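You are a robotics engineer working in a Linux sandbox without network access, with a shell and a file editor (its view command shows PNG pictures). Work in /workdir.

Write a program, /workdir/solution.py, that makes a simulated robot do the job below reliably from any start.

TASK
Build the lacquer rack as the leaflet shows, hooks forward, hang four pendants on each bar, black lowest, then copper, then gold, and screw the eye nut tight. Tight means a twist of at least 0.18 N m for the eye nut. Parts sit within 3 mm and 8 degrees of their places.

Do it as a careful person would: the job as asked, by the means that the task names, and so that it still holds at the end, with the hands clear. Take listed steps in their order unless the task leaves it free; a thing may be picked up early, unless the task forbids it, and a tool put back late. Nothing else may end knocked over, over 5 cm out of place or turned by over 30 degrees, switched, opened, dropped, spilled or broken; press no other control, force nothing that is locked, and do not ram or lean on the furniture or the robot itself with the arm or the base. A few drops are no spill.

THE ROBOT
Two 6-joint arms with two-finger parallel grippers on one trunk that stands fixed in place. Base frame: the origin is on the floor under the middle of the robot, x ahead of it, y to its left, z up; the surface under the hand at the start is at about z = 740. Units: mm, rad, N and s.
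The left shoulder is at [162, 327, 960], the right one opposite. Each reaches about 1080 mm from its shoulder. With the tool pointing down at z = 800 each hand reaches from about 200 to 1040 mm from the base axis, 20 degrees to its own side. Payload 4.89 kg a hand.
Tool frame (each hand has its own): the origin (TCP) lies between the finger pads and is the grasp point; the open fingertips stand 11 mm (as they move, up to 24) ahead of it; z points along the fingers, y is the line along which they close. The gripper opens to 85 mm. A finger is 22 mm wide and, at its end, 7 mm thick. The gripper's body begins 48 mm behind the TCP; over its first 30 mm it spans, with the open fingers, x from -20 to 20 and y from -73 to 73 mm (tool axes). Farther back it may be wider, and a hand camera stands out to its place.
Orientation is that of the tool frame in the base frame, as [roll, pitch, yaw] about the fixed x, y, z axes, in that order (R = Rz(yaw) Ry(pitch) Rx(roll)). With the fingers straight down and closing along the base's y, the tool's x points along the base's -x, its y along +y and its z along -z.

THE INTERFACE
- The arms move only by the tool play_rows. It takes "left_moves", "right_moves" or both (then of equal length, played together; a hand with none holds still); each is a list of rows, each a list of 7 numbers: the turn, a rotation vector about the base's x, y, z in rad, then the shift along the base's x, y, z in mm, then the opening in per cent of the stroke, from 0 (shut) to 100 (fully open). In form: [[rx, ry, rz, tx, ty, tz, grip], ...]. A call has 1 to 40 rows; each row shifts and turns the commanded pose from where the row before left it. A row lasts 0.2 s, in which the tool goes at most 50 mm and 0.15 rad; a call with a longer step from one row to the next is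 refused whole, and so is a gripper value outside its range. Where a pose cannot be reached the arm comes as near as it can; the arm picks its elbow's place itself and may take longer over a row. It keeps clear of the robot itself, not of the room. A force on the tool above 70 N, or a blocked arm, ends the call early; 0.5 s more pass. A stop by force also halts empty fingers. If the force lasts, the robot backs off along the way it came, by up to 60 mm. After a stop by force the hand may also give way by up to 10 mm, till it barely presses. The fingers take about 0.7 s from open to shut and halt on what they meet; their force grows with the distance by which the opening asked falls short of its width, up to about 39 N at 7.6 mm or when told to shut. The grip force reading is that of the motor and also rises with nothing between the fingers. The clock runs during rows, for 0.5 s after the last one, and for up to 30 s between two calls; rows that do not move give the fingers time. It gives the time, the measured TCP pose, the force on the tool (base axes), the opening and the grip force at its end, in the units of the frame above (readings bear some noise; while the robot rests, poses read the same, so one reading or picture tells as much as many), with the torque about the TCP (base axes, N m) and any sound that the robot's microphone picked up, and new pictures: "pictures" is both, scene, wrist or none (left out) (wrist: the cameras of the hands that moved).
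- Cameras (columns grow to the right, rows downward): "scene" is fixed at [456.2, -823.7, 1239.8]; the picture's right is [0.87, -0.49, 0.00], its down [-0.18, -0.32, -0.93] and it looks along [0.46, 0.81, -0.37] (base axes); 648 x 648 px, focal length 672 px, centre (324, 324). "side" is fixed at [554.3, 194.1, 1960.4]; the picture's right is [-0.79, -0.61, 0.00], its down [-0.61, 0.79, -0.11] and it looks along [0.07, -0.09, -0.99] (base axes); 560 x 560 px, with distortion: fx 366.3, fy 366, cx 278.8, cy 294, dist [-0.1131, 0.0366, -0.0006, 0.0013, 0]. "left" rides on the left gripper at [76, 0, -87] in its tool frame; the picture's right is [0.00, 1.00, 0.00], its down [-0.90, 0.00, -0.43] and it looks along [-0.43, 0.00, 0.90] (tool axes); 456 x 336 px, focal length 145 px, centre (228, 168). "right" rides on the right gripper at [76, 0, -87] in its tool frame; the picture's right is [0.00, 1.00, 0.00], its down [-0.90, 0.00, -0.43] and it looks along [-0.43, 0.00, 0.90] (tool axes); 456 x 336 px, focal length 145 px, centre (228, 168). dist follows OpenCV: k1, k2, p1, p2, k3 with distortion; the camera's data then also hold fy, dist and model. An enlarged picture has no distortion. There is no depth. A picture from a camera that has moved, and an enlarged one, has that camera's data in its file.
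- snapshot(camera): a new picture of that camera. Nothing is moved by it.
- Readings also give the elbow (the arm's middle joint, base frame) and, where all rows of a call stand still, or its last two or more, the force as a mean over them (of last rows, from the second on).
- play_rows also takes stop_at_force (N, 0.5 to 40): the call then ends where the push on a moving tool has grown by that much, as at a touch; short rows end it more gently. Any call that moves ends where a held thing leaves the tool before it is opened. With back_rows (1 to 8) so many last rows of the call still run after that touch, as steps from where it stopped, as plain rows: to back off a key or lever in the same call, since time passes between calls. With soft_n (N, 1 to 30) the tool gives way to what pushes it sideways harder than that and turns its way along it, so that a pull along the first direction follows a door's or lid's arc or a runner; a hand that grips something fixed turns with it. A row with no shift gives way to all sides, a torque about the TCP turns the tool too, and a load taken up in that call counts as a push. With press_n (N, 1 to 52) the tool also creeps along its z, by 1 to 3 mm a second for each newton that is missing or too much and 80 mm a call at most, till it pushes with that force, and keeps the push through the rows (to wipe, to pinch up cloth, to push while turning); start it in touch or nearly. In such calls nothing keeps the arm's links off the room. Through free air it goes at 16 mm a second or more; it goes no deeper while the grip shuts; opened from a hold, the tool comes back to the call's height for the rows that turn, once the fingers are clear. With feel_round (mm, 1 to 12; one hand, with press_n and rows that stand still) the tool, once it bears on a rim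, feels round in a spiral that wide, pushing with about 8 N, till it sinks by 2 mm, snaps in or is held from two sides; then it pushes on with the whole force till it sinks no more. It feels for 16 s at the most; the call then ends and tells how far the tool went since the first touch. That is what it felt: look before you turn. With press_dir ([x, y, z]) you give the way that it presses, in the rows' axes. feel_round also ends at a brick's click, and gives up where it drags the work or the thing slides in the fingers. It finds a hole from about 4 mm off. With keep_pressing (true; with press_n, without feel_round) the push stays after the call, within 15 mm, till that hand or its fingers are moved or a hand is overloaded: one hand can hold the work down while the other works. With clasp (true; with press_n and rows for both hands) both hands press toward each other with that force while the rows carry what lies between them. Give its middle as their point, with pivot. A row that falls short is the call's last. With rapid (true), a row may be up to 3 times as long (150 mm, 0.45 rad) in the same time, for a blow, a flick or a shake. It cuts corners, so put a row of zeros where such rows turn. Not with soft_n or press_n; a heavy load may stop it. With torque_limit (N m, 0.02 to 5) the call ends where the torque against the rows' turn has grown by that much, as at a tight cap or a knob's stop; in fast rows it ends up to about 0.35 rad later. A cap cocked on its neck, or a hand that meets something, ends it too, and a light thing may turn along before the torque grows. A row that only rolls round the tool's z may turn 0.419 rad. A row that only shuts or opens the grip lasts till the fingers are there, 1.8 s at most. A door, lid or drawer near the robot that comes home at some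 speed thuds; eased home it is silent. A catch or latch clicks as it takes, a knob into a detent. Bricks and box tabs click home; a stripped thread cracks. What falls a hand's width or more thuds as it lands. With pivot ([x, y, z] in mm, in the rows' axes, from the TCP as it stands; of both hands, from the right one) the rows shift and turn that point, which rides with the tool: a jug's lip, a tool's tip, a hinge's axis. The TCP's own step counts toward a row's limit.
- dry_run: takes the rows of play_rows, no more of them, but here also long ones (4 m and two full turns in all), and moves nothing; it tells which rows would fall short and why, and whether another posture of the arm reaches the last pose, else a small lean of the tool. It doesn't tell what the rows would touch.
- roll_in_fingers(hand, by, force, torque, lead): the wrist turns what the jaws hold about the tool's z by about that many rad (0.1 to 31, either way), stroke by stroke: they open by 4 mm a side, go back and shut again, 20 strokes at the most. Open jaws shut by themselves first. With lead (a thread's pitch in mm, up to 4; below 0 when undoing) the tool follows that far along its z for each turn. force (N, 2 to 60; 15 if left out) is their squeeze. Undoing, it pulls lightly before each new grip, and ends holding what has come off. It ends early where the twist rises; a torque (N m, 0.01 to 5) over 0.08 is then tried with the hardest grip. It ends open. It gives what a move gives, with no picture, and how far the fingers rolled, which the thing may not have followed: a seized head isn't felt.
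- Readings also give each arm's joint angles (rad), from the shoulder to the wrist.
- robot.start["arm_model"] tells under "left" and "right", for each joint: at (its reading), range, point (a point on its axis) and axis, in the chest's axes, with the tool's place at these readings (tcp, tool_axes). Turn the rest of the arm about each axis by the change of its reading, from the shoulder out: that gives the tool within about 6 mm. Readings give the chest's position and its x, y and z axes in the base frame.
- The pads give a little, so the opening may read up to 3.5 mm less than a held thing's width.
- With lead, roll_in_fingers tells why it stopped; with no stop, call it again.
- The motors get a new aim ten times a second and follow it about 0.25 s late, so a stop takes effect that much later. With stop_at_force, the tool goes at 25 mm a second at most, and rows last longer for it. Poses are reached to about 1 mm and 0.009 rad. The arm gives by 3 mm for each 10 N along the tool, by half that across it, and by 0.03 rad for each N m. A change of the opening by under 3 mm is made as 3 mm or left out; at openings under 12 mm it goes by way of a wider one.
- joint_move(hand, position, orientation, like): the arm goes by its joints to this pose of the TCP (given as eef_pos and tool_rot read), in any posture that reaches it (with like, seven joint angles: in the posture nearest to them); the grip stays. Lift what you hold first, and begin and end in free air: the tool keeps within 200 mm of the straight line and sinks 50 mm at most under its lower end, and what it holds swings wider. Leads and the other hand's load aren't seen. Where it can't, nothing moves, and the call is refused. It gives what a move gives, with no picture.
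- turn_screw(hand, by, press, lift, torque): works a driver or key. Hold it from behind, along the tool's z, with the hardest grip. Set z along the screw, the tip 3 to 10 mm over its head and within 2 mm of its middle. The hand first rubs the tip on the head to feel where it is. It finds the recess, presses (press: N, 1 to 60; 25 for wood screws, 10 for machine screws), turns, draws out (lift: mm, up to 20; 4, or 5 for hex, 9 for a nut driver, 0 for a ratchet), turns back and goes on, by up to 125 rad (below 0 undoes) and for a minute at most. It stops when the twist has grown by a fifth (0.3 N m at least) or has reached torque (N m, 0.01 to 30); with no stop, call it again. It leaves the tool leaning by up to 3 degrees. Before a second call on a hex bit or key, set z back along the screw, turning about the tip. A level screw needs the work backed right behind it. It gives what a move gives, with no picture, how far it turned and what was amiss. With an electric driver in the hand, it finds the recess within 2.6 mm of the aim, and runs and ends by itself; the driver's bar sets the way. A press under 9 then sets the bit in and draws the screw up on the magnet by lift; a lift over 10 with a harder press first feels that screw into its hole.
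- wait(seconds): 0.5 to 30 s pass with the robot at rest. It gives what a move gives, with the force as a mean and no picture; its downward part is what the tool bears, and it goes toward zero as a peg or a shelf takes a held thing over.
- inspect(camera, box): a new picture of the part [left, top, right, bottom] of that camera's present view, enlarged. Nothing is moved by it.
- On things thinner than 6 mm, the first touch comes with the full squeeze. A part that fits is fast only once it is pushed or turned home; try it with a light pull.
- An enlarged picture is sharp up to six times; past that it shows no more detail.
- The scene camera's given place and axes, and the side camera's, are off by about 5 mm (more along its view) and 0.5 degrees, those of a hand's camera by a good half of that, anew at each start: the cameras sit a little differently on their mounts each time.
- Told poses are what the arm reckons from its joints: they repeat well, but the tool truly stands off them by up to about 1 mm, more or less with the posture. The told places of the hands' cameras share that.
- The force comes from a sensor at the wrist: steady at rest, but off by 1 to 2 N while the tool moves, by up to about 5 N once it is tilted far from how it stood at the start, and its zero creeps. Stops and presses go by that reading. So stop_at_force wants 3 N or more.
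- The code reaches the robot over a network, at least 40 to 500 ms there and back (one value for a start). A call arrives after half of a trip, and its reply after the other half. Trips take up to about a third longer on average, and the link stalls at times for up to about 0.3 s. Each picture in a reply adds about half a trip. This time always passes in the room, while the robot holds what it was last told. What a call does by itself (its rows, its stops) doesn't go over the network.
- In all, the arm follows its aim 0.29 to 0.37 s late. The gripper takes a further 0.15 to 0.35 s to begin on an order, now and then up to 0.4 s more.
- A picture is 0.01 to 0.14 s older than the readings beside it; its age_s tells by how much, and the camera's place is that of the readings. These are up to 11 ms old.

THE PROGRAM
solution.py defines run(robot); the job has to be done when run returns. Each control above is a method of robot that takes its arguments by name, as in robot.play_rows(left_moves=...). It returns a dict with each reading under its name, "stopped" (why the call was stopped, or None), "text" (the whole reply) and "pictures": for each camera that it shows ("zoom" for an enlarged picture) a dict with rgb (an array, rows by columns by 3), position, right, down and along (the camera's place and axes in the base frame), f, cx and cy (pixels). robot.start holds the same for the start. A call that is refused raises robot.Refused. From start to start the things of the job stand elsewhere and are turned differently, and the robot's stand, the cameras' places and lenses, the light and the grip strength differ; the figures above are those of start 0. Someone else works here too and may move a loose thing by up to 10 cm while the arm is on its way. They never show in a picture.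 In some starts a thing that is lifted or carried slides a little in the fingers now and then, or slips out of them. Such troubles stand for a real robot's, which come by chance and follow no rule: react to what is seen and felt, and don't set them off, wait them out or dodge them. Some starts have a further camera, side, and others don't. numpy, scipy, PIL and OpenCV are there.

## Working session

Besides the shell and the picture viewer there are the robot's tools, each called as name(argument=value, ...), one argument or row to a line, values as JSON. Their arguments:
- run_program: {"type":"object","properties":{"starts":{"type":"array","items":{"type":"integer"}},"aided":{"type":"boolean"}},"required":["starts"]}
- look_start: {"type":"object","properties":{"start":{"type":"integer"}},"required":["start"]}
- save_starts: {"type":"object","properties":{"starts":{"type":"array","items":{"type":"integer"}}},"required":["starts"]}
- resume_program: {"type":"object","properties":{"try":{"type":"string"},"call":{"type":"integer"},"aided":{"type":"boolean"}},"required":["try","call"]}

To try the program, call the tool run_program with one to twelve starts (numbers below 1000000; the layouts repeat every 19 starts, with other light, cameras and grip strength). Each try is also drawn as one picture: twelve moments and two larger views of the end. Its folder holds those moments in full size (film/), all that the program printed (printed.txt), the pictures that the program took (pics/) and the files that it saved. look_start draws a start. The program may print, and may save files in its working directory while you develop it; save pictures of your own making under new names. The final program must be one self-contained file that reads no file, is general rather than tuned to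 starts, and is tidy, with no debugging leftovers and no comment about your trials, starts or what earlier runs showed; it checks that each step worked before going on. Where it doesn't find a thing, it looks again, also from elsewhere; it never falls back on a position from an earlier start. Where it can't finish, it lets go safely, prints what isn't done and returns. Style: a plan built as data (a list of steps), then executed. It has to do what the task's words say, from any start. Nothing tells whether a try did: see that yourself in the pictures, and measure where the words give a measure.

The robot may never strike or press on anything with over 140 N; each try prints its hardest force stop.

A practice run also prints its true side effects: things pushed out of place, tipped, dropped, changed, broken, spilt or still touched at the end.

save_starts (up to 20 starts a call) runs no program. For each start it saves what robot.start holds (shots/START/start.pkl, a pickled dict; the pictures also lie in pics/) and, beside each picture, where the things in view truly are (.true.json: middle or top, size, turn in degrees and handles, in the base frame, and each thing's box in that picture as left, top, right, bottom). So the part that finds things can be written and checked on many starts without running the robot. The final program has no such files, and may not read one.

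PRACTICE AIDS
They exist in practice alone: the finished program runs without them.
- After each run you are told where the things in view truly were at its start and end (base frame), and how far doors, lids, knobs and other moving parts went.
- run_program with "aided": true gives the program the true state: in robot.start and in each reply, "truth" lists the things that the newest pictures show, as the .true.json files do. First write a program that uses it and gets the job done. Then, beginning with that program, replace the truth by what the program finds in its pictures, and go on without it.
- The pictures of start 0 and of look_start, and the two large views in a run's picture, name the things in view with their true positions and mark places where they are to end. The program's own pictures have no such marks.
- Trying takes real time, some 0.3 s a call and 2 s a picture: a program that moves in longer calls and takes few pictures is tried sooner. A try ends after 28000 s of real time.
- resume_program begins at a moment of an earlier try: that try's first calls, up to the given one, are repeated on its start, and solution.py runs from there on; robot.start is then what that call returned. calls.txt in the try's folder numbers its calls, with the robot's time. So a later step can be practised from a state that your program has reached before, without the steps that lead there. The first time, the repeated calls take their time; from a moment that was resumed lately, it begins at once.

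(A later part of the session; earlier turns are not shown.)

```bash
cd /workdir; cat dev/build.sh; cat dev/tp.sh; cat dev/tf.sh; cat dev/mockall.sh; cat dev/faults.py
```

```text
cd /workdir; if [ "$1" = final ]; then cat dev/src/*.py > solution.py; else cat dev/src/*.py dev/x/trace.py dev/x/rec.py "$@" > solution.py; fi; python3 -c "import ast;ast.parse(open('/workdir/solution.py').read())"; wc -l solution.py
# dev/tp.sh RUN PATTERN [after] [nth]: the trace after the nth match
n=$(grep -n "$2" runs/$1/trace.txt | sed -n "${4:-1}p" | cut -d: -f1)
tail -n +$n runs/$1/trace.txt | grep -Ev "play l [0-9]+ \{\} .* gap 85|fit see_seated|fit measure_rack|follow_foot" | sed -e 's/stopped in row \([0-9]*\) ([a-z]* hand): /ROW\1 /; s/; the commanded.*//; s/the force on the tool changed by as much as was asked.*/touch/; s/    play/ p/' | head -${3:-20} | cut -c1-${5:-170}
# dev/tf.sh RUN: the trace, filtered
grep -Ev "play l [0-9]+ \{\} .* gap 85|fit see_seated|fit measure_rack|follow_foot|search_fallen" runs/$1/trace.txt | sed -e 's/stopped in row \([0-9]*\) ([a-z]* hand): /ROW\1 /; s/; the commanded.*//; s/the force on the tool changed by as much as was asked.*/touch/; s/    play/ p/'
cd /workdir; export OMP_NUM_THREADS=1 OPENBLAS_NUM_THREADS=1
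(timeout 560 python3 dev/mock.py 0 1 2 3 4 5 6 7 8 > /tmp/mA.txt 2>&1 & timeout 560 python3 dev/mock.py 9 10 11 12 13 14 15 16 17 18 > /tmp/mB.txt 2>&1; wait); cat /tmp/mA.txt /tmp/mB.txt
"""python3 dev/faults.py "{start: [(kind, nth, share)]}" [last step] -> /tmp/faults.py"""
import sys,pickle
F=eval(sys.argv[1]); K={int(round(sum(pickle.load(open(f'/workdir/shots/{s}/start.pkl','rb'))['left_eef_pos'][:2])*10)):f for s,f in F.items()}
assert len(K)==len(F)
t=f'\n_FAULTS = {K}\n'
if len(sys.argv)>2: t+=f'''_make = make_plan
def make_plan():
    p = _make(); return p[:[s.what for s in p].index({sys.argv[2]!r}) + 1] + p[-2:]
'''
open('/tmp/faults.py','w').write(open('/workdir/dev/x/fault.py').read()+t)
```

```bash
cd /workdir; cat dev/src/00_head.py dev/src/10_geometry.py dev/src/20_shapes.py
```

```text
"""Builds the lacquer rack."""
import collections
import contextlib
import functools
import heapq
import itertools
import math
from dataclasses import dataclass, field, replace

import cv2
import numpy as np
from scipy import ndimage
from scipy.spatial import ConvexHull, cKDTree
from scipy.spatial.transform import Rotation
from scipy.stats import qmc

# ---------------------------------------------------------------- geometry

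TABLE = 740.0
X, Y, Z = np.eye(3)
HANDS = ("left", "right")
SIDE = {"left": 1.0, "right": -1.0}
OTHER = {"left": "right", "right": "left"}


def vec(*values):
    return np.array(values, float)


def unit(v):
    return v / np.linalg.norm(v, axis=-1, keepdims=True)


def turn(axis, degrees):
    return Rotation.from_rotvec(np.radians(degrees) * unit(np.asarray(axis, float))).as_matrix()


def angle(a, b):
    """The angle between two directions, in degrees."""
    return float(np.degrees(np.arccos(np.clip(unit(a) @ unit(b), -1, 1))))


def heading(v):
    return float(np.degrees(np.arctan2(v[1], v[0])))


def wrap(degrees):
    return (degrees + 180) % 360 - 180


def tool(yaw=0.0, lean=0.0, roll=0.0):
    """Fingers down and leaning towards the heading `yaw`; with no roll the camera is underneath."""
    return turn(Z, yaw) @ turn(Y, -lean) @ np.diag([-1.0, 1.0, -1.0]) @ turn(Z, roll)


class Pose:
    """A rigid frame. `a @ b` chains two frames and `a @ points` maps points out of the frame."""

    def __init__(self, p=(0, 0, 0), R=None):
        self.p = np.array(p, float)
        self.R = np.eye(3) if R is None else np.array(R, float)

    def __matmul__(self, other):
        if isinstance(other, Pose):
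            return Pose(self.p + self.R @ other.p, self.R @ other.R)
        return np.asarray(other, float) @ self.R.T + self.p

    def __add__(self, shift):
        return Pose(self.p + shift, self.R)

    def inverse(self):
        return Pose(-self.R.T @ self.p, self.R.T)

    def nudged(self, step):
        """Shifted by step[:3] and turned by the rotation vector step[3:], both in outer axes."""
        return Pose(self.p + step[:3], Rotation.from_rotvec(step[3:]).as_matrix() @ self.R)

    def step_to(self, other):
        return np.r_[other.p - self.p, Rotation.from_matrix(other.R @ self.R.T).as_rotvec()]


def flat(x, y, yaw=0.0, z=TABLE):
    return Pose((x, y, z), turn(Z, yaw))


# ---------------------------------------------------------------- the arms

UPPER_ARM, FOREARM, WRIST_SIDE, WRIST_STEP, HAND_LENGTH = 425.0, 392.0, 134.0, 100.0, 242.1
ARM_BASE = {hand: vec(60, 420 * SIDE[hand], 960) for hand in HANDS}
TRUNK_FRONT, TRUNK_SIDE = 150.0, 330.0
SHOULDER_FRONT, SHOULDER_SIDE = 215.0, 200.0
JOINT_LOW = vec(-2.85, -1.55, 0.22, -1.05, 0.35, -2.95)
JOINT_HIGH = vec(2.85, 1.85, 2.75, 4.65, 2.79, 2.95)


def arm_posture(hand, pose, slack=0.0):
    """Joint angles and the places of elbow and wrist joints for a tool pose, or None out of reach."""
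    mirror = vec(1, -SIDE[hand], 1)
    base = ARM_BASE["right"]
    along, across = pose.R[:, 2] * mirror, pose.R[:, 0] * mirror
    wrist = pose.p * mirror - HAND_LENGTH * along - base
    radius = math.hypot(wrist[0], wrist[1])
    if radius < 2 * WRIST_SIDE:
        return None
    q1 = math.atan2(wrist[1], wrist[0]) - math.asin(WRIST_SIDE / radius)
    out, side = vec(math.cos(q1), math.sin(q1), 0), vec(-math.sin(q1), math.cos(q1), 0)
    q5 = math.acos(min(1, max(-1, along @ side)))
    pitch = math.atan2(-along @ out, -along[2])
    step = math.cos(pitch) * out - math.sin(pitch) * Z
    knee = wrist - WRIST_STEP * step
    far, high = knee @ out, knee[2]
    bend = (far ** 2 + high ** 2 - UPPER_ARM ** 2 - FOREARM ** 2) / (2 * UPPER_ARM * FOREARM)
    if abs(bend) > 1:
        return None
    q3 = math.acos(bend)
    q2 = math.atan2(far, high) - math.atan2(FOREARM * math.sin(q3), UPPER_ARM + FOREARM * bend)
    q6 = math.atan2(np.cross(step, along) @ across, -step @ across)
    joints = vec(q1, q2, q3, q2 + q3 - pitch, q5, q6)
    if (joints < JOINT_LOW - slack).any() or (joints > JOINT_HIGH + slack).any():
        return None
    elbow = UPPER_ARM * (math.sin(q2) * out + math.cos(q2) * Z)
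    return joints, (np.array([elbow, knee - WRIST_SIDE * side, knee, wrist]) + base) * mirror


def fingertip(gap):
    """How far the fingertips stand ahead of the TCP at an opening."""
    return math.sqrt(57.1 ** 2 - (gap / 2 - 4.9) ** 2) - 32.3


# ---------------------------------------------------------------- shapes

def box(xs, ys, zs):
    return np.array([(x, y, z) for x in xs for y in ys for z in zs], float)


def bevelled(x, y, low, high, bevel):
    """A box round the z axis with its edges taken off."""
    return np.vstack([box((a - x, x - a), (b - y, y - b), (low + c, high - c)) for a, b, c in bevel * (1 - np.eye(3))])


def circle(radius, z=0.0, count=20):
    a = np.arange(count) * 2 * np.pi / count
    return np.c_[radius * np.cos(a), radius * np.sin(a), np.full(count, z)]


def turned(*profile):
    """A body of revolution about z from (radius, height) pairs."""
    return np.vstack([circle(radius, z) for radius, z in profile])


class Piece:
    """A convex body, given by its corners."""

    def __init__(self, corners):
        hull = ConvexHull(corners)
        self.corners = corners[hull.vertices]
        self.faces = corners[hull.simplices]
        self.planes = np.unique(hull.equations.round(4), axis=0)
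        # Each edge, with the planes of the two faces that meet in it.
        face, corner = np.nonzero(hull.neighbors > np.arange(len(hull.neighbors))[:, None])
        self.edges = corners[hull.simplices[face[:, None], (corner[:, None] + (1, 2)) % 3]]
        self.sides = hull.equations[np.c_[face, hull.neighbors[face, corner]]]
        self.middle = (self.corners.min(0) + self.corners.max(0)) / 2
        self.radius = np.linalg.norm(self.corners - self.middle, axis=1).max()

    def distance(self, points):
        """A lower bound of each point's distance from the body, below zero inside it."""
        return (points @ self.planes[:, :3].T + self.planes[:, 3]).max(-1)

    def crosses(self, eye, points, reach):
        """Whether the lines from `eye` to `reach` times as far as each point pass through the body."""
        slope = (points - eye) @ self.planes[:, :3].T
        meet = -(self.planes[:, :3] @ eye + self.planes[:, 3]) / np.where(slope == 0, 1e-12, slope)
        enter = np.where(slope < 0, meet, 0).max(1)
        leave = np.where(slope >= 0, meet, reach).min(1)
        return enter < np.minimum(leave, reach)

    def contour(self, eye):
        """The edges that bound the body as seen from `eye`."""
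        facing = self.sides @ np.r_[eye, 1] > 0
        return self.edges[facing[:, 0] != facing[:, 1]]

    def skin(self, spacing):
        points = []
        for face in self.faces:
            n = int(np.linalg.norm(face - face[[1, 2, 0]], axis=1).max() / spacing * 1.5) + 1
            i, j = np.triu_indices(n + 1)
            points.append(np.c_[i, j - i, n - j] / n @ face)
        return np.vstack(points)


def thin_out(points, spacing):
    return points[np.unique(np.round(points / spacing).astype(int), axis=0, return_index=True)[1]]


class Shape:
    """Convex pieces of one colour, further pieces of other colours, and the rims of through holes."""

    def __init__(self, coloured, other=(), holes=()):
        self.coloured = [Piece(c) for c in coloured]
        self.pieces = self.coloured + [Piece(c) for c in other]
        self.holes = holes
        self.corners = np.vstack([piece.corners for piece in self.pieces])
        self.low = np.array([piece.corners.min(0) for piece in self.pieces])
        self.high = np.array([piece.corners.max(0) for piece in self.pieces])

    def distance(self, points, limit=20.0):
        """A lower bound of the distance to the nearest of the points, told up to a limit."""
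        points = points[((points > self.low.min(0) - limit) & (points < self.high.max(0) + limit)).all(1)]
        for piece, low, high in zip(self.pieces, self.low, self.high):
            if limit <= 0 or not len(points):
                break
            near = points[((points > low - limit) & (points < high + limit)).all(1)]
            if len(near):
                limit = min(limit, piece.distance(near).min())
        return limit

    def skin(self):
        return thin_out(np.vstack([piece.skin(3.0) for piece in self.pieces]), 3.0)

    def hides(self, pose, eye, points, reach=1.0):
        back = pose.inverse()
        eye, points = back @ eye, back @ points
        rays, hidden = unit(points - eye), np.zeros(len(points), bool)
        for piece in self.pieces:
            to_middle = piece.middle - eye
            near = to_middle @ to_middle - (rays @ to_middle) ** 2 < piece.radius ** 2
            if near.any():
                hidden[near] |= piece.crosses(eye, points[near], reach)
        return hidden


# Every part's frame has x forward and z up, as the part sits in the finished rack.
PLATE_TOP, POST_TOP, STUD_TOP = 16.0, 224.0, 238.0
SLEEVE_LENGTH, HUB_HEIGHT = 54.0, 16.0
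HOOKS = (-37.5, 37.5, -112.5, 112.5)   # in an order that keeps a bar balanced
HOOK_LINE = ((4, 10), (10, 10), (19, 2.7), (33, 14))
PENDANT_RADIUS, EYE_HEIGHT = 25.0, 8.0
HUNG = vec(19.8, 0, -10)
SLOTS = np.arange(-90.0, 91, 36)
SLOT_HEIGHT = 30.0
NUT_RADIUS, RING_RADIUS, RING_WIRE, RING_HEIGHT = 13.0, 13.5, 2.65, 28.8


def hook_pieces():
    return [np.vstack([box([x], (y - 2.5, y + 2.5), (z - 1.2, z + 1.2)) for x, z in ends])
            for y in HOOKS for ends in zip(HOOK_LINE, HOOK_LINE[1:])]


def ring_pieces():
    wire = circle(RING_WIRE, count=10) + (0, RING_RADIUS, 0)
    cuts = [wire @ turn(X, a).T + RING_HEIGHT * Z for a in np.arange(-60, 241, 25)]
    return [np.vstack(pair) for pair in zip(cuts, cuts[1:])]


DISC = turned((PENDANT_RADIUS - 0.4, -1.5), (PENDANT_RADIUS - 0.4, 1.5))[:, [2, 0, 1]]
EYE = (circle(1.0, count=12) * (6.6, 8.0, 0))[:, [2, 0, 1]] + EYE_HEIGHT * Z
PLATE = box((-30, 80), (-80, 80), (0.5, PLATE_TOP - 0.5))
STAND = box((-106, 106), (-30, 30), (0, 20))
POST = [np.vstack([box((-4, 4), (-8, 8), (PLATE_TOP, POST_TOP - 7)), box((-3, 3), (-3, 3), [POST_TOP])]),
        turned((3, POST_TOP), (3, STUD_TOP))]
SHAPES = {
    "foot": Shape([PLATE], POST),
    "post": Shape(POST),
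    "sleeve": Shape([turned((13, 0), (13, SLEEVE_LENGTH))]),
    "bar": Shape([bevelled(4, 122.5, 3.3, 14.3, 1.2), bevelled(11, 14, 0, HUB_HEIGHT, 0.4)], hook_pieces()),
    "pendant": Shape([DISC], holes=[EYE]),
    "nut": Shape([turned((NUT_RADIUS, 0), (NUT_RADIUS, 13.3), (9.5, 17))] + ring_pieces()),
    "stand": Shape([STAND]),
    "stocked stand": Shape([STAND], [DISC + (x, 0, SLOT_HEIGHT) for x in SLOTS]),
}


@functools.lru_cache(maxsize=None)
def hand_shape(gap):
    """The gripper with its camera at an opening, in the tool frame."""
    inner, tip = gap / 2, fingertip(gap)
    elbow_y, elbow_z = np.interp(gap, (0, 85), (55.5, 62.0)), np.interp(gap, (0, 42, 85), (-64.0, -75.0, -88.0))
    finger = [
        np.vstack([box((-11, 11), (inner, inner + 7), (tip - 37.5, tip - 3)), box((-8, 8), (inner, inner + 7), [tip])]),
        np.vstack([box((-8, 8), (inner + 7, inner + 10), [tip - 5]), box((-13.5, 13.5), (inner + 2, inner + 15), [tip - 34])]),
        np.vstack([box((-13.5, 13.5), (inner + 2, inner + 15), [tip - 34]),
                   box((-13.5, 13.5), (inner + 2, inner + 32), (tip - 47, tip - 56))]),
        np.vstack([box((-19.5, 19.5), (inner + 2, inner + 14), (tip - 39, tip - 50)), box((-19.5, 19.5), (7, 20), (-72, -84))]),
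        np.vstack([box((-13.5, 13.5), (inner + 20, inner + 32), (tip - 47, tip - 56)),
                   box((-13.5, 13.5), (elbow_y - 7, elbow_y + 7), (elbow_z - 7, elbow_z + 7))]),
        np.vstack([box((-13.5, 13.5), (elbow_y - 7, elbow_y + 7), (elbow_z - 7, elbow_z + 7)),
                   box((-13.5, 13.5), (24, 37), (-77, -91))]),
    ]
    body = [np.vstack([box((-14, 14), (-15, 15), [-48]), box((-30, 30), (-38, 38), (-76, -103))]),
            turned((38.5, -100), (40, -150)),
            box((-56, -30), (-16, 16), (-121, -82))]
    camera = [box((-14, 14), (-15, 15), (-30, -1)) @ turn(Y, -25.5).T + (76, 0, -87), box((30, 90), (-15, 15), (-128, -106))]
    return Shape(finger + [c * (1, -1, 1) for c in finger] + body, camera)
```

```bash
cd /workdir; cat dev/src/50_world.py dev/src/55_space.py
```

```text
# ---------------------------------------------------------------- what is on the bench

KIT = (("foot", "slate", 1), ("bar", "green", 3), ("sleeve", "white", 3), ("nut", "gold", 1),
       ("pendant", "black", 4), ("pendant", "copper", 4), ("pendant", "gold", 4))
GOOD_MATCH, FAIR_MATCH, POOR_MATCH = 0.6, 0.5, 0.35
FLOOR, LEVELS = BENCH[::3, ::3], np.arange(0, 330, 3 * CELL)
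# What the work needs of the bench round the foot and round a stand, each in its own frame.
WORK_AREA = box((-50, 105), (-150, 150), (0, 60))
STAND_AREA = box((-125, 125), (-55, 55), (0, 20))


@dataclass(eq=False)
class Thing:
    kind: str
    colour: str
    pose: Pose
    seat: Pose = None   # its place in the foot's frame, once it is a part of the rack
    sure: bool = True   # false from when a hand goes for it till it is seen again

    @property
    def shape(self):
        return SHAPES[self.kind]

    @property
    def middle(self):
        return self.pose @ self.shape.pieces[0].middle

    @property
    def name(self):
        return f"{self.colour} pendant" if self.kind == "pendant" else self.kind


def overlap(a, b):
    return (np.linalg.norm(a.pose.p - b.pose.p) < 300
            and a.shape.distance(a.pose.inverse() @ (b.pose @ b.shape.skin), 1.0) < -1.0)


def carve(views, things):
    """Which cells of the space over the floor plan the clutter may fill.

    It ends where a view sees through to bare wood or to a known thing. It is tall only where the views agree
    on its colour, or where it is broad and reaches out of the pictures."""
    skins = np.vstack([thing.pose @ thing.shape.skin for thing in things] + [np.zeros((0, 3))])
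    size = (*FLOOR.shape[:2], len(LEVELS))
    solid, seen = np.ones(size, bool), np.zeros(size, np.uint8)
    from_above, from_anywhere = np.full((2, *size, 4), -9, np.float16)
    for view in views:
        known = view.depths(skins)
        clear = cv2.medianBlur(((view.likeness("wood") > 0.4) | (known > 0)).astype(np.float32), 3)
        clear, known = cv2.erode(clear, np.ones((3, 3), np.uint8)), cv2.dilate(known, np.ones((3, 3), np.uint8))
        hues = cv2.erode(np.dstack([view.tint[..., :2], -view.tint[..., :2]]), np.ones((5, 5), np.uint8))
        for layer, level in enumerate(LEVELS):
            (pixels, shown), rays = view.shows(FLOOR + level * Z), FLOOR + level * Z - view.camera.p
            depth, steep, hidden = np.linalg.norm(rays, axis=-1), unit(rays)[..., 2] < -0.55, sample(known, np.rint(pixels))
            shown &= (steep | (level < 200)) & ((hidden == 0) | (depth < hidden + 25))
            solid[shown, layer] &= sample(clear, pixels[shown]) < 0.5
            for bounds, chosen in ((from_above, shown & steep), (from_anywhere, shown)):
                bounds[chosen, layer] = np.maximum(bounds[chosen, layer], sample(hues, pixels[chosen]))
            seen[:, :, layer] += shown & steep
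    clash_above, clash = ((bounds[..., :2] + bounds[..., 2:]).max(-1) > 0.2 for bounds in (from_above, from_anywhere))
    tops = solid[..., :1] * solid * (LEVELS + LEVELS[1])
    agreed = (tops * np.logical_and.accumulate(solid & ((seen >= 2) & ~clash | (LEVELS < 70)), 2)).max(2)
    unseen = (tops * ~np.logical_or.accumulate(clash_above & (LEVELS > 110), 2)).max(2)
    broad = ndimage.grey_opening(unseen * (unseen > 115), 11, mode="nearest")
    return solid & (LEVELS < np.maximum(agreed, broad)[..., None])


def shell(solid, grow):
    """Points on the outside of the cells that the clutter fills, after it has been grown or shrunk by half a cell."""
    solid = (ndimage.maximum_filter if grow else ndimage.minimum_filter)(solid, (2, 2, 1))
    cells = np.argwhere(solid & ~ndimage.binary_erosion(solid, border_value=1))
    return FLOOR[0, 0] + cells * 3 * CELL - (CELL, CELL, 0)


@dataclass(eq=False)
class World:
    """The things of the job, the clutter round them and the free bench between."""
    things: list = field(default_factory=list)
    lost: list = field(default_factory=list)
    clutter: np.ndarray = None      # points on the clutter, taken generously
    core: np.ndarray = None         # the same, taken sparingly
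    bench: np.ndarray = None        # a map of where the bench is
    elbow_room: np.ndarray = None   # a map of how far it is free of clutter
    bare: np.ndarray = None         # a map of where nothing but the job's things stood at first
    decoys: dict = None             # for each colour of a part, a map of the clutter that has it too

    def all(self, kind):
        return [thing for thing in self.things if thing.kind == kind]

    @property
    def is_read(self):
        return len(self.all("foot")) == 1 and len(self.all("stand")) == 2

    @property
    def foot(self):
        return self.all("foot")[0]

    @property
    def rack(self):
        return [thing for thing in self.things if thing.seat]

    @property
    def loose(self):
        return [thing for thing in self.things if not thing.seat and thing.kind not in ("foot", "stand")]

    def lacking(self):
        return [(kind, colour) for kind, colour, count in KIT if sum(thing.colour == colour for thing in self.all(kind)) < count]

    def slots(self):
        return [stand.pose @ Pose((x, 0, SLOT_HEIGHT)) for stand in self.all("stand") for x in SLOTS]

    def slot_of(self, thing):
        """The slot that a thing stands in, or None."""
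        return next((slot for slot in self.slots() if thing.kind == "pendant"
                     and np.linalg.norm(slot.p - thing.pose.p) < 8 and abs(slot.R[:, 0] @ thing.pose.R[:, 0]) > 0.9), None)

    def free_round(self, points):
        """How far the bench is free of clutter round each point."""
        return ndimage.map_coordinates(self.elbow_room, ((points - FLOOR[0, 0])[:, :2] / (3 * CELL)).T, order=0)

    @property
    def site(self):
        """Where the rack is built: before the stands, where both hands reach its top. The foot keeps its heading."""
        if self.foot.seat:
            return self.foot.pose
        x, y, _ = np.mean([stand.pose.p for stand in self.all("stand")], 0)
        middle = vec(max(x - 255, 470) - 30 * self.foot.pose.R[0, 0], np.clip(y, -130, 130), TABLE)
        sites = [Pose(middle + (dx, dy, 0), self.foot.pose.R) for dx in (0, 20, 40) for dy in (0, -30, 30)]
        return max(sites, key=lambda site: min(self.free_round(site @ WORK_AREA).min(), 15))

    @property
    def work_space(self):
        """The room that the rack needs at its site, and the foot on its way there."""
        return Shape([self.site @ WORK_AREA, np.vstack([pose @ (PLATE * (1, 1, 3)) for pose in (self.foot.pose, self.site)])])

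    def shift_rack(self, pose):
        """Gives the foot a new pose, and all that sits on it too."""
        change = pose @ self.foot.pose.inverse()
        for thing in {self.foot, *self.rack}:
            thing.pose = change @ thing.pose

    def around(self, thing):
        """The shapes and poses of the things that may hide a thing."""
        return [(other.shape, other.pose) for other in self.things
                if other is not thing and np.linalg.norm(other.pose.p[:2] - thing.pose.p[:2]) < 260]

    def is_new(self, thing):
        return all(np.linalg.norm(other.middle - thing.middle) > 14 for other in self.all(thing.kind))

    def settle(self, thing):
        """Lays a thing that is nearly at rest onto the bench or the foot's plate, and lifts any other out of them."""
        level = levelled(thing.kind, thing.pose)
        corners, level_corners = thing.pose @ thing.shape.corners, level @ thing.shape.corners
        on_plate = self.foot.shape.coloured[0].distance(self.foot.pose.inverse() @ vec(*thing.middle[:2], TABLE + 8)) < 0
        ground = TABLE + PLATE_TOP * on_plate
        is_level = np.abs(level_corners - corners)[:, 2].max() < 3 or thing.kind == "nut"
        if is_level and abs(level_corners[:, 2].min() - ground) < 5:
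            thing.pose = level + (ground - level_corners[:, 2].min()) * Z
        else:
            thing.pose = thing.pose + max(0.0, TABLE - corners[:, 2].min()) * Z

    def read(self, views):
        """Finds the things as they are laid out."""
        wood = ndimage.binary_opening(top_view(views, like("wood"), 0) > 0.5, np.ones((9, 9)))
        self.bench = ndimage.binary_closing(np.logical_or.accumulate(wood, 0), np.ones((1, 61)), border_value=1)
        stands = search(views, "stocked stand", "brown", self.bench, 4, (), RESTS["stocked stand"])[:2]
        self.things = [Thing("stand", "brown", stand.pose) for stand in stands if stand.score > GOOD_MATCH]
        self.things += [Thing("pendant", colour, slot) for slot in self.slots() if (colour := pendant_colour(views, slot))]
        for kind, colour, count in KIT:
            for found in search(views, kind, colour, self.bench, 4 * count, (), RESTS[kind][:1]) if kind != "pendant" else ():
                thing = Thing(kind, colour, levelled(kind, found.pose))
                if found.match > GOOD_MATCH and (kind, colour) in self.lacking() and not any(overlap(other, thing) for other in self.things):
                    self.things.append(thing)
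        self.map_clutter(views)
        cluttered = ndimage.zoom(self.elbow_room, 3, order=0)[:len(BENCH), :BENCH.shape[1]] < 10
        self.bare = ~cluttered & (ndimage.maximum_filter(self.unknown(views), 5) < 0.3)
        self.decoys = {colour: cluttered & ndimage.binary_dilation(top_view(views, like(*shades(colour)[-1]), 8) > 0.2, iterations=4)
                       for _, colour, _ in KIT}

    def unknown(self, views):
        """A map of what stands on the bench besides the known things."""
        return top_view(views, not_wood, 22, [thing.pose @ piece.corners for thing in self.things for piece in thing.shape.pieces])

    def map_clutter(self, views):
        area = ndimage.binary_erosion(self.bench[::3, ::3], iterations=2, border_value=1)
        solid = carve(views, self.things) & area[..., None]
        self.elbow_room = ndimage.distance_transform_edt(area & ~solid[..., 0]) * 3 * CELL
        self.clutter, self.core = shell(solid, grow=True), shell(solid, grow=False)

    def confirms(self, views, thing):
        """Whether the views of a survey show a thing in its place."""
        free = resting_freedoms(thing.kind, thing.pose, 1.5)
        found = fit(thing.shape, thing.colour, thing.pose, nearest_views(views, thing.middle), free, self.around(thing))
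        return thing.sure and found.match > 0.45

    def follow_foot(self, views):
        """Finds the foot again, with all that sits on it, if it has been moved."""
        if not self.confirms(views, self.foot):
            for found in search(views, "foot", "slate", self.bench, 3, (), RESTS["foot"])[:1]:
                about = found.pose.R[:, 0] @ self.foot.pose.R[:, 0] < 0
                self.shift_rack(found.pose @ Pose(50 * X, turn(Z, 180)) if about else found.pose)
        self.foot.sure = True

    def review(self, views):
        """Counts the loose things as lost whose places are in doubt."""
        gone = [thing for thing in self.loose if not (thing.sure if thing.kind == "pendant" else self.confirms(views, thing))]
        self.things, self.lost = [thing for thing in self.things if thing not in gone], gone + self.lost

    def unexplained(self, colour):
        """The bench without the places that are known to have a colour."""
        known = [within(thing.middle, 14) for thing in self.things if thing.colour == colour]
        return self.bench & ~np.any([self.decoys[colour], *known], 0)

    def identify(self, views, suspect):
        """A thing of a suspect's kind as it lies, if close views show one round it."""
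        kind, colour, others = suspect.kind, suspect.colour, self.around(suspect)
        found = search_fallen(views, kind, colour, self.unexplained(colour) & within(suspect.middle, 120), others)
        found.append(best_spin(views, kind, colour, suspect.pose, resting_freedoms(kind, suspect.pose, 2.0, True), others))
        found = [one for one in found if can_lie(kind, one.pose, others)]
        for slot in self.slots() if kind == "pendant" else ():
            if np.linalg.norm(slot.p - suspect.middle) < 90 and self.is_new(Thing(kind, colour, slot)):
                found.append(best_spin(views, kind, colour, slot, slot_freedoms(slot), others))
        for one in sorted(found, key=lambda one: -one.score):
            if one.match >= FAIR_MATCH and one.worst >= 0.25 and self.is_new(thing := Thing(kind, colour, one.pose)):
                self.settle(thing)
                # In a slot the eye is hard to see; it is taken to be on top till the pendant is seen in the hand.
                thing.pose = self.slot_of(thing) or thing.pose
                return thing
        return None

    def suspects(self, views, kind, colour):
        """Things that the views of a survey hint at, or that were lost, the likeliest first."""
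        others = [(thing.shape, thing.pose) for thing in self.things]
        found = search(views, kind, colour, self.unexplained(colour), 3, others, RESTS[kind])
        poses = [slot for slot in self.slots() if kind == "pendant" and pendant_colour(views, slot) == colour]
        poses += [one.pose for one in found if one.match > GOOD_MATCH]
        news = ndimage.gaussian_filter((self.bare & (self.unknown(views) > 0.4)).astype(float), 4)
        poses += [Pose(BENCH[cell]) @ RESTS[kind][0].pose for cell in peaks(news, 0.12, 3)]
        for thing in self.lost:
            if (thing.kind, thing.colour) == (kind, colour):
                poses.append(thing.pose + min(0.0, TABLE + 5 - (thing.pose @ thing.shape.corners)[:, 2].min()) * Z)
        poses += [self.foot.pose @ Pose(30 * X) @ RESTS[kind][0].pose] + [one.pose for one in found if one.match <= GOOD_MATCH]
        return [thing for pose in poses if self.is_new(thing := Thing(kind, colour, pose))][:8]


# ---------------------------------------------------------------- keeping clear

TRAVEL_ROOM = 15.0
BLOCKED = -100.0
ROW_SHIFT, ROW_TURN = 45.0, 0.125

# Places of the right hand (x, y, z, yaw, lean, roll); the left one mirrors them. The first is also where they wait.
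LOOKOUTS = ((500, -410, 1050, 0, 0, 0), (510, -160, 1050, 0, 0, 0), (680, -190, 1050, 75, 45, 0),
            (730, -160, 1050, 0, 0, 0), (720, -430, 1050, 0, 0, 0), (880, -430, 1080, 0, 20, -140),
            (860, -170, 1080, 15, 20, -140))
LOOKOUT_SHIFTS = ((0, 0, 0), (-45, -35, 10), (-20, 25, 25))


def lookout(hand, place, shift=(0, 0, 0)):
    x, y, z, yaw, lean, roll = place
    mirror = -SIDE[hand]
    return Pose((vec(x, y, z) + shift) * (1, mirror, 1), tool(mirror * yaw, lean, mirror * roll))


def home(hand):
    return lookout(hand, LOOKOUTS[0])


def link_balls(hand, pose, slack):
    """Middles and radii of balls that enclose the arm from the elbow to the gripper, or None out of reach."""
    posture = arm_posture(hand, pose, slack)
    if posture is None:
        return None
    (elbow, forearm, knee, wrist), along = posture[1], pose.R[:, 2]
    side, step = unit(knee - forearm), unit(wrist - knee)
    rods = [(elbow + 7 * side, forearm + 7 * side, 14, 60), (forearm - 16 * side, knee + 6 * side, 8, 48),
            (knee - 8 * step, wrist + 8 * step, 6, 48), (wrist - 16 * along, wrist + 66 * along, 5, 46)]
    return (np.vstack([np.linspace(a, b, count) for a, b, count, _ in rods]),
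            np.concatenate([np.full(count, radius) for *_, count, radius in rods]))


def chart(hand, pose):
    """A tool pose as place, lean and yaw. Straight lines in these numbers keep the wrist within its range."""
    axis = np.cross(-Z, pose.R[:, 2])
    lean = unit(axis + 1e-12) * math.atan2(np.linalg.norm(axis), -pose.R[2, 2])
    yaw = heading(-Rotation.from_rotvec(-lean).apply(pose.R[:, 0]))
    posture = arm_posture(hand, pose, slack=0.15)
    unwound = -SIDE[hand] * np.degrees(posture[0][0] - posture[0][5]) if posture else 0.0
    return np.r_[pose.p, lean[:2], np.radians(unwound + wrap(yaw - unwound))]


def unchart(place):
    return Pose(place[:3], Rotation.from_rotvec(np.r_[place[3:5], 0]).as_matrix() @ tool(np.degrees(place[5])))


def rows_between(a, b):
    return np.maximum(np.linalg.norm((b - a)[..., :3], axis=-1) / ROW_SHIFT, np.linalg.norm((b - a)[..., 3:], axis=-1) / ROW_TURN)


@dataclass
class Load:
    """A shape that rides with the tool."""
    shape: Shape
    pose: Pose


class Space:
    """What one arm has to keep clear of: the bench, all on it and the other arm."""

    def __init__(self, world, hand, other_pose, without=None, extra=()):
        balls, radii = link_balls(OTHER[hand], other_pose, 1.0)
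        spokes = np.vstack([np.eye(3), -np.eye(3)])[:, None] * (radii[:, None] + 30)
        clouds = [world.clutter, (balls + spokes).reshape(-1, 3), other_pose @ (1.3 * hand_shape(85).corners), *extra]
        clouds += [thing.pose @ thing.shape.skin for thing in world.things if thing is not without]
        points = np.vstack(clouds)
        self.hand, self.points = hand, points[np.argsort(points[:, 0])]
        self.tall = cKDTree(thin_out(points[points[:, 2] > TABLE + 30], 8.0))

    def distance(self, shape, pose, limit):
        corners = pose @ shape.corners
        low, high = corners.min(0) - limit, corners.max(0) + limit
        near = self.points[slice(*np.searchsorted(self.points[:, 0], (low[0], high[0])))]
        near = near[(near[:, 1] > low[1]) & (near[:, 1] < high[1]) & (near[:, 2] > low[2]) & (near[:, 2] < high[2])]
        return shape.distance((near - pose.p) @ pose.R, limit)

    def room(self, pose, gap, load=None, limit=TRAVEL_ROOM, slack=0.0):
        """How near arm, hand and load come to anything, up to a limit. The fingers may come near the bench."""
        links = link_balls(self.hand, pose, slack)
        if links is None:
            return BLOCKED
        (balls, radii), hand = links, hand_shape(round(gap))
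        corners, fingers = pose @ hand.corners, hand.corners[:, 2] > -30
        x, y, _ = np.vstack([corners, balls[14:] - radii[14:, None] * X]).T
        at_trunk = (x < TRUNK_FRONT) & (np.abs(y) < TRUNK_SIDE)
        at_other_shoulder = (x < SHOULDER_FRONT) & (SIDE[self.hand] * y < -SHOULDER_SIDE)
        if corners[fingers, 2].min() < TABLE + 0.5 or (at_trunk | at_other_shoulder).any():
            return BLOCKED
        room = min(limit, corners[~fingers, 2].min() - TABLE, (balls[:, 2] - radii).min() - TABLE - 10,
                   (self.tall.query(balls, distance_upper_bound=120)[0] - radii).min() - 8)
        if load:
            room = min(room, (pose @ load.pose @ load.shape.corners)[:, 2].min() - TABLE)
            room = self.distance(load.shape, pose @ load.pose, room)
        return self.distance(hand, pose, room)

    def along(self, poses, gap):
        """The least room of the empty hand on the straight stretches through some poses."""
        room = TRAVEL_ROOM
        for a, b in zip(poses, poses[1:]):
            for share in np.linspace(1, 0, int(np.linalg.norm(b.p - a.p) / 25) + 2):
                room = self.room(Pose(a.p + share * (b.p - a.p), a.R), gap, limit=room)
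                if room <= 0:
                    return room
        return room

    def route(self, start, goal, gap, load, margin):
        """The poses at the corners of the quickest way to a goal that keeps a margin, or None."""
        @functools.lru_cache(maxsize=None)
        def room(place):
            return self.room(unchart(np.array(place)), gap, load, margin, slack=0.04)

        def passable(a, b):
            need = max(min(room(a), room(b)) - 1.5, -3)
            count = int(3 * rows_between(np.array(a), np.array(b))) + 1
            order = sorted(range(1, count), key=lambda i: -(i & -i))
            return all(room(tuple(np.add(a, np.subtract(b, a) * i / count))) >= need for i in order)

        def exits(place):
            back, inwards = -unchart(place).R[:, 2], unit((ARM_BASE[self.hand] - place[:3]) * (1, 1, 0))
            rises = [0, 35, 80, 140] + [rise for rise in vec(1030, 1090) - place[2] if rise > 160 or 0 < rise < 70]
            shifts = [rise * Z for rise in rises] + [70 * back, 160 * back, 100 * inwards + 50 * Z, 200 * inwards + 120 * Z]
            return [place + np.r_[shift, 0, 0, 0] for shift in shifts]

        a, b = chart(self.hand, start), chart(self.hand, goal)
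        ways_out, ways_in = exits(a), exits(b)
        stops = [np.r_[u[:3] + rise * Z, v[3:]] for u, v in ((a, b), (b, a)) for rise in (35, 90)]
        stops += [np.r_[x, SIDE[self.hand] * y, z, turned_to] for x in (380, 560, 740) for y in (-100, 120, 330)
                  for z in (930, 1080) for turned_to in (a[3:], b[3:], (a + b)[3:] / 2)]
        places = np.array([b, *ways_in, *ways_out, *stops])
        first_out, to_go = 1 + len(ways_in), rows_between(places, b)
        queue = [(rows_between(a, places[i]) + to_go[i], i, [tuple(a)]) for i in range(first_out, first_out + len(ways_out))]
        heapq.heapify(queue)
        reached = set()
        while queue:
            cost, i, way = heapq.heappop(queue)
            place = tuple(places[i])
            if i in reached or i and room(place) < margin or not passable(way[-1], place):
                continue
            way = way + [place] * (place != way[-1])
            if i == 0:
                return [unchart(np.array(place)) for place in way[1:]] or [goal]
            reached.add(i)
            costs = cost - to_go[i] + rows_between(places[i], places) + 1.5 + to_go
            for j in set(range(i >= first_out, len(places))) - reached:
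                heapq.heappush(queue, (costs[j], j, way))
        return None
```

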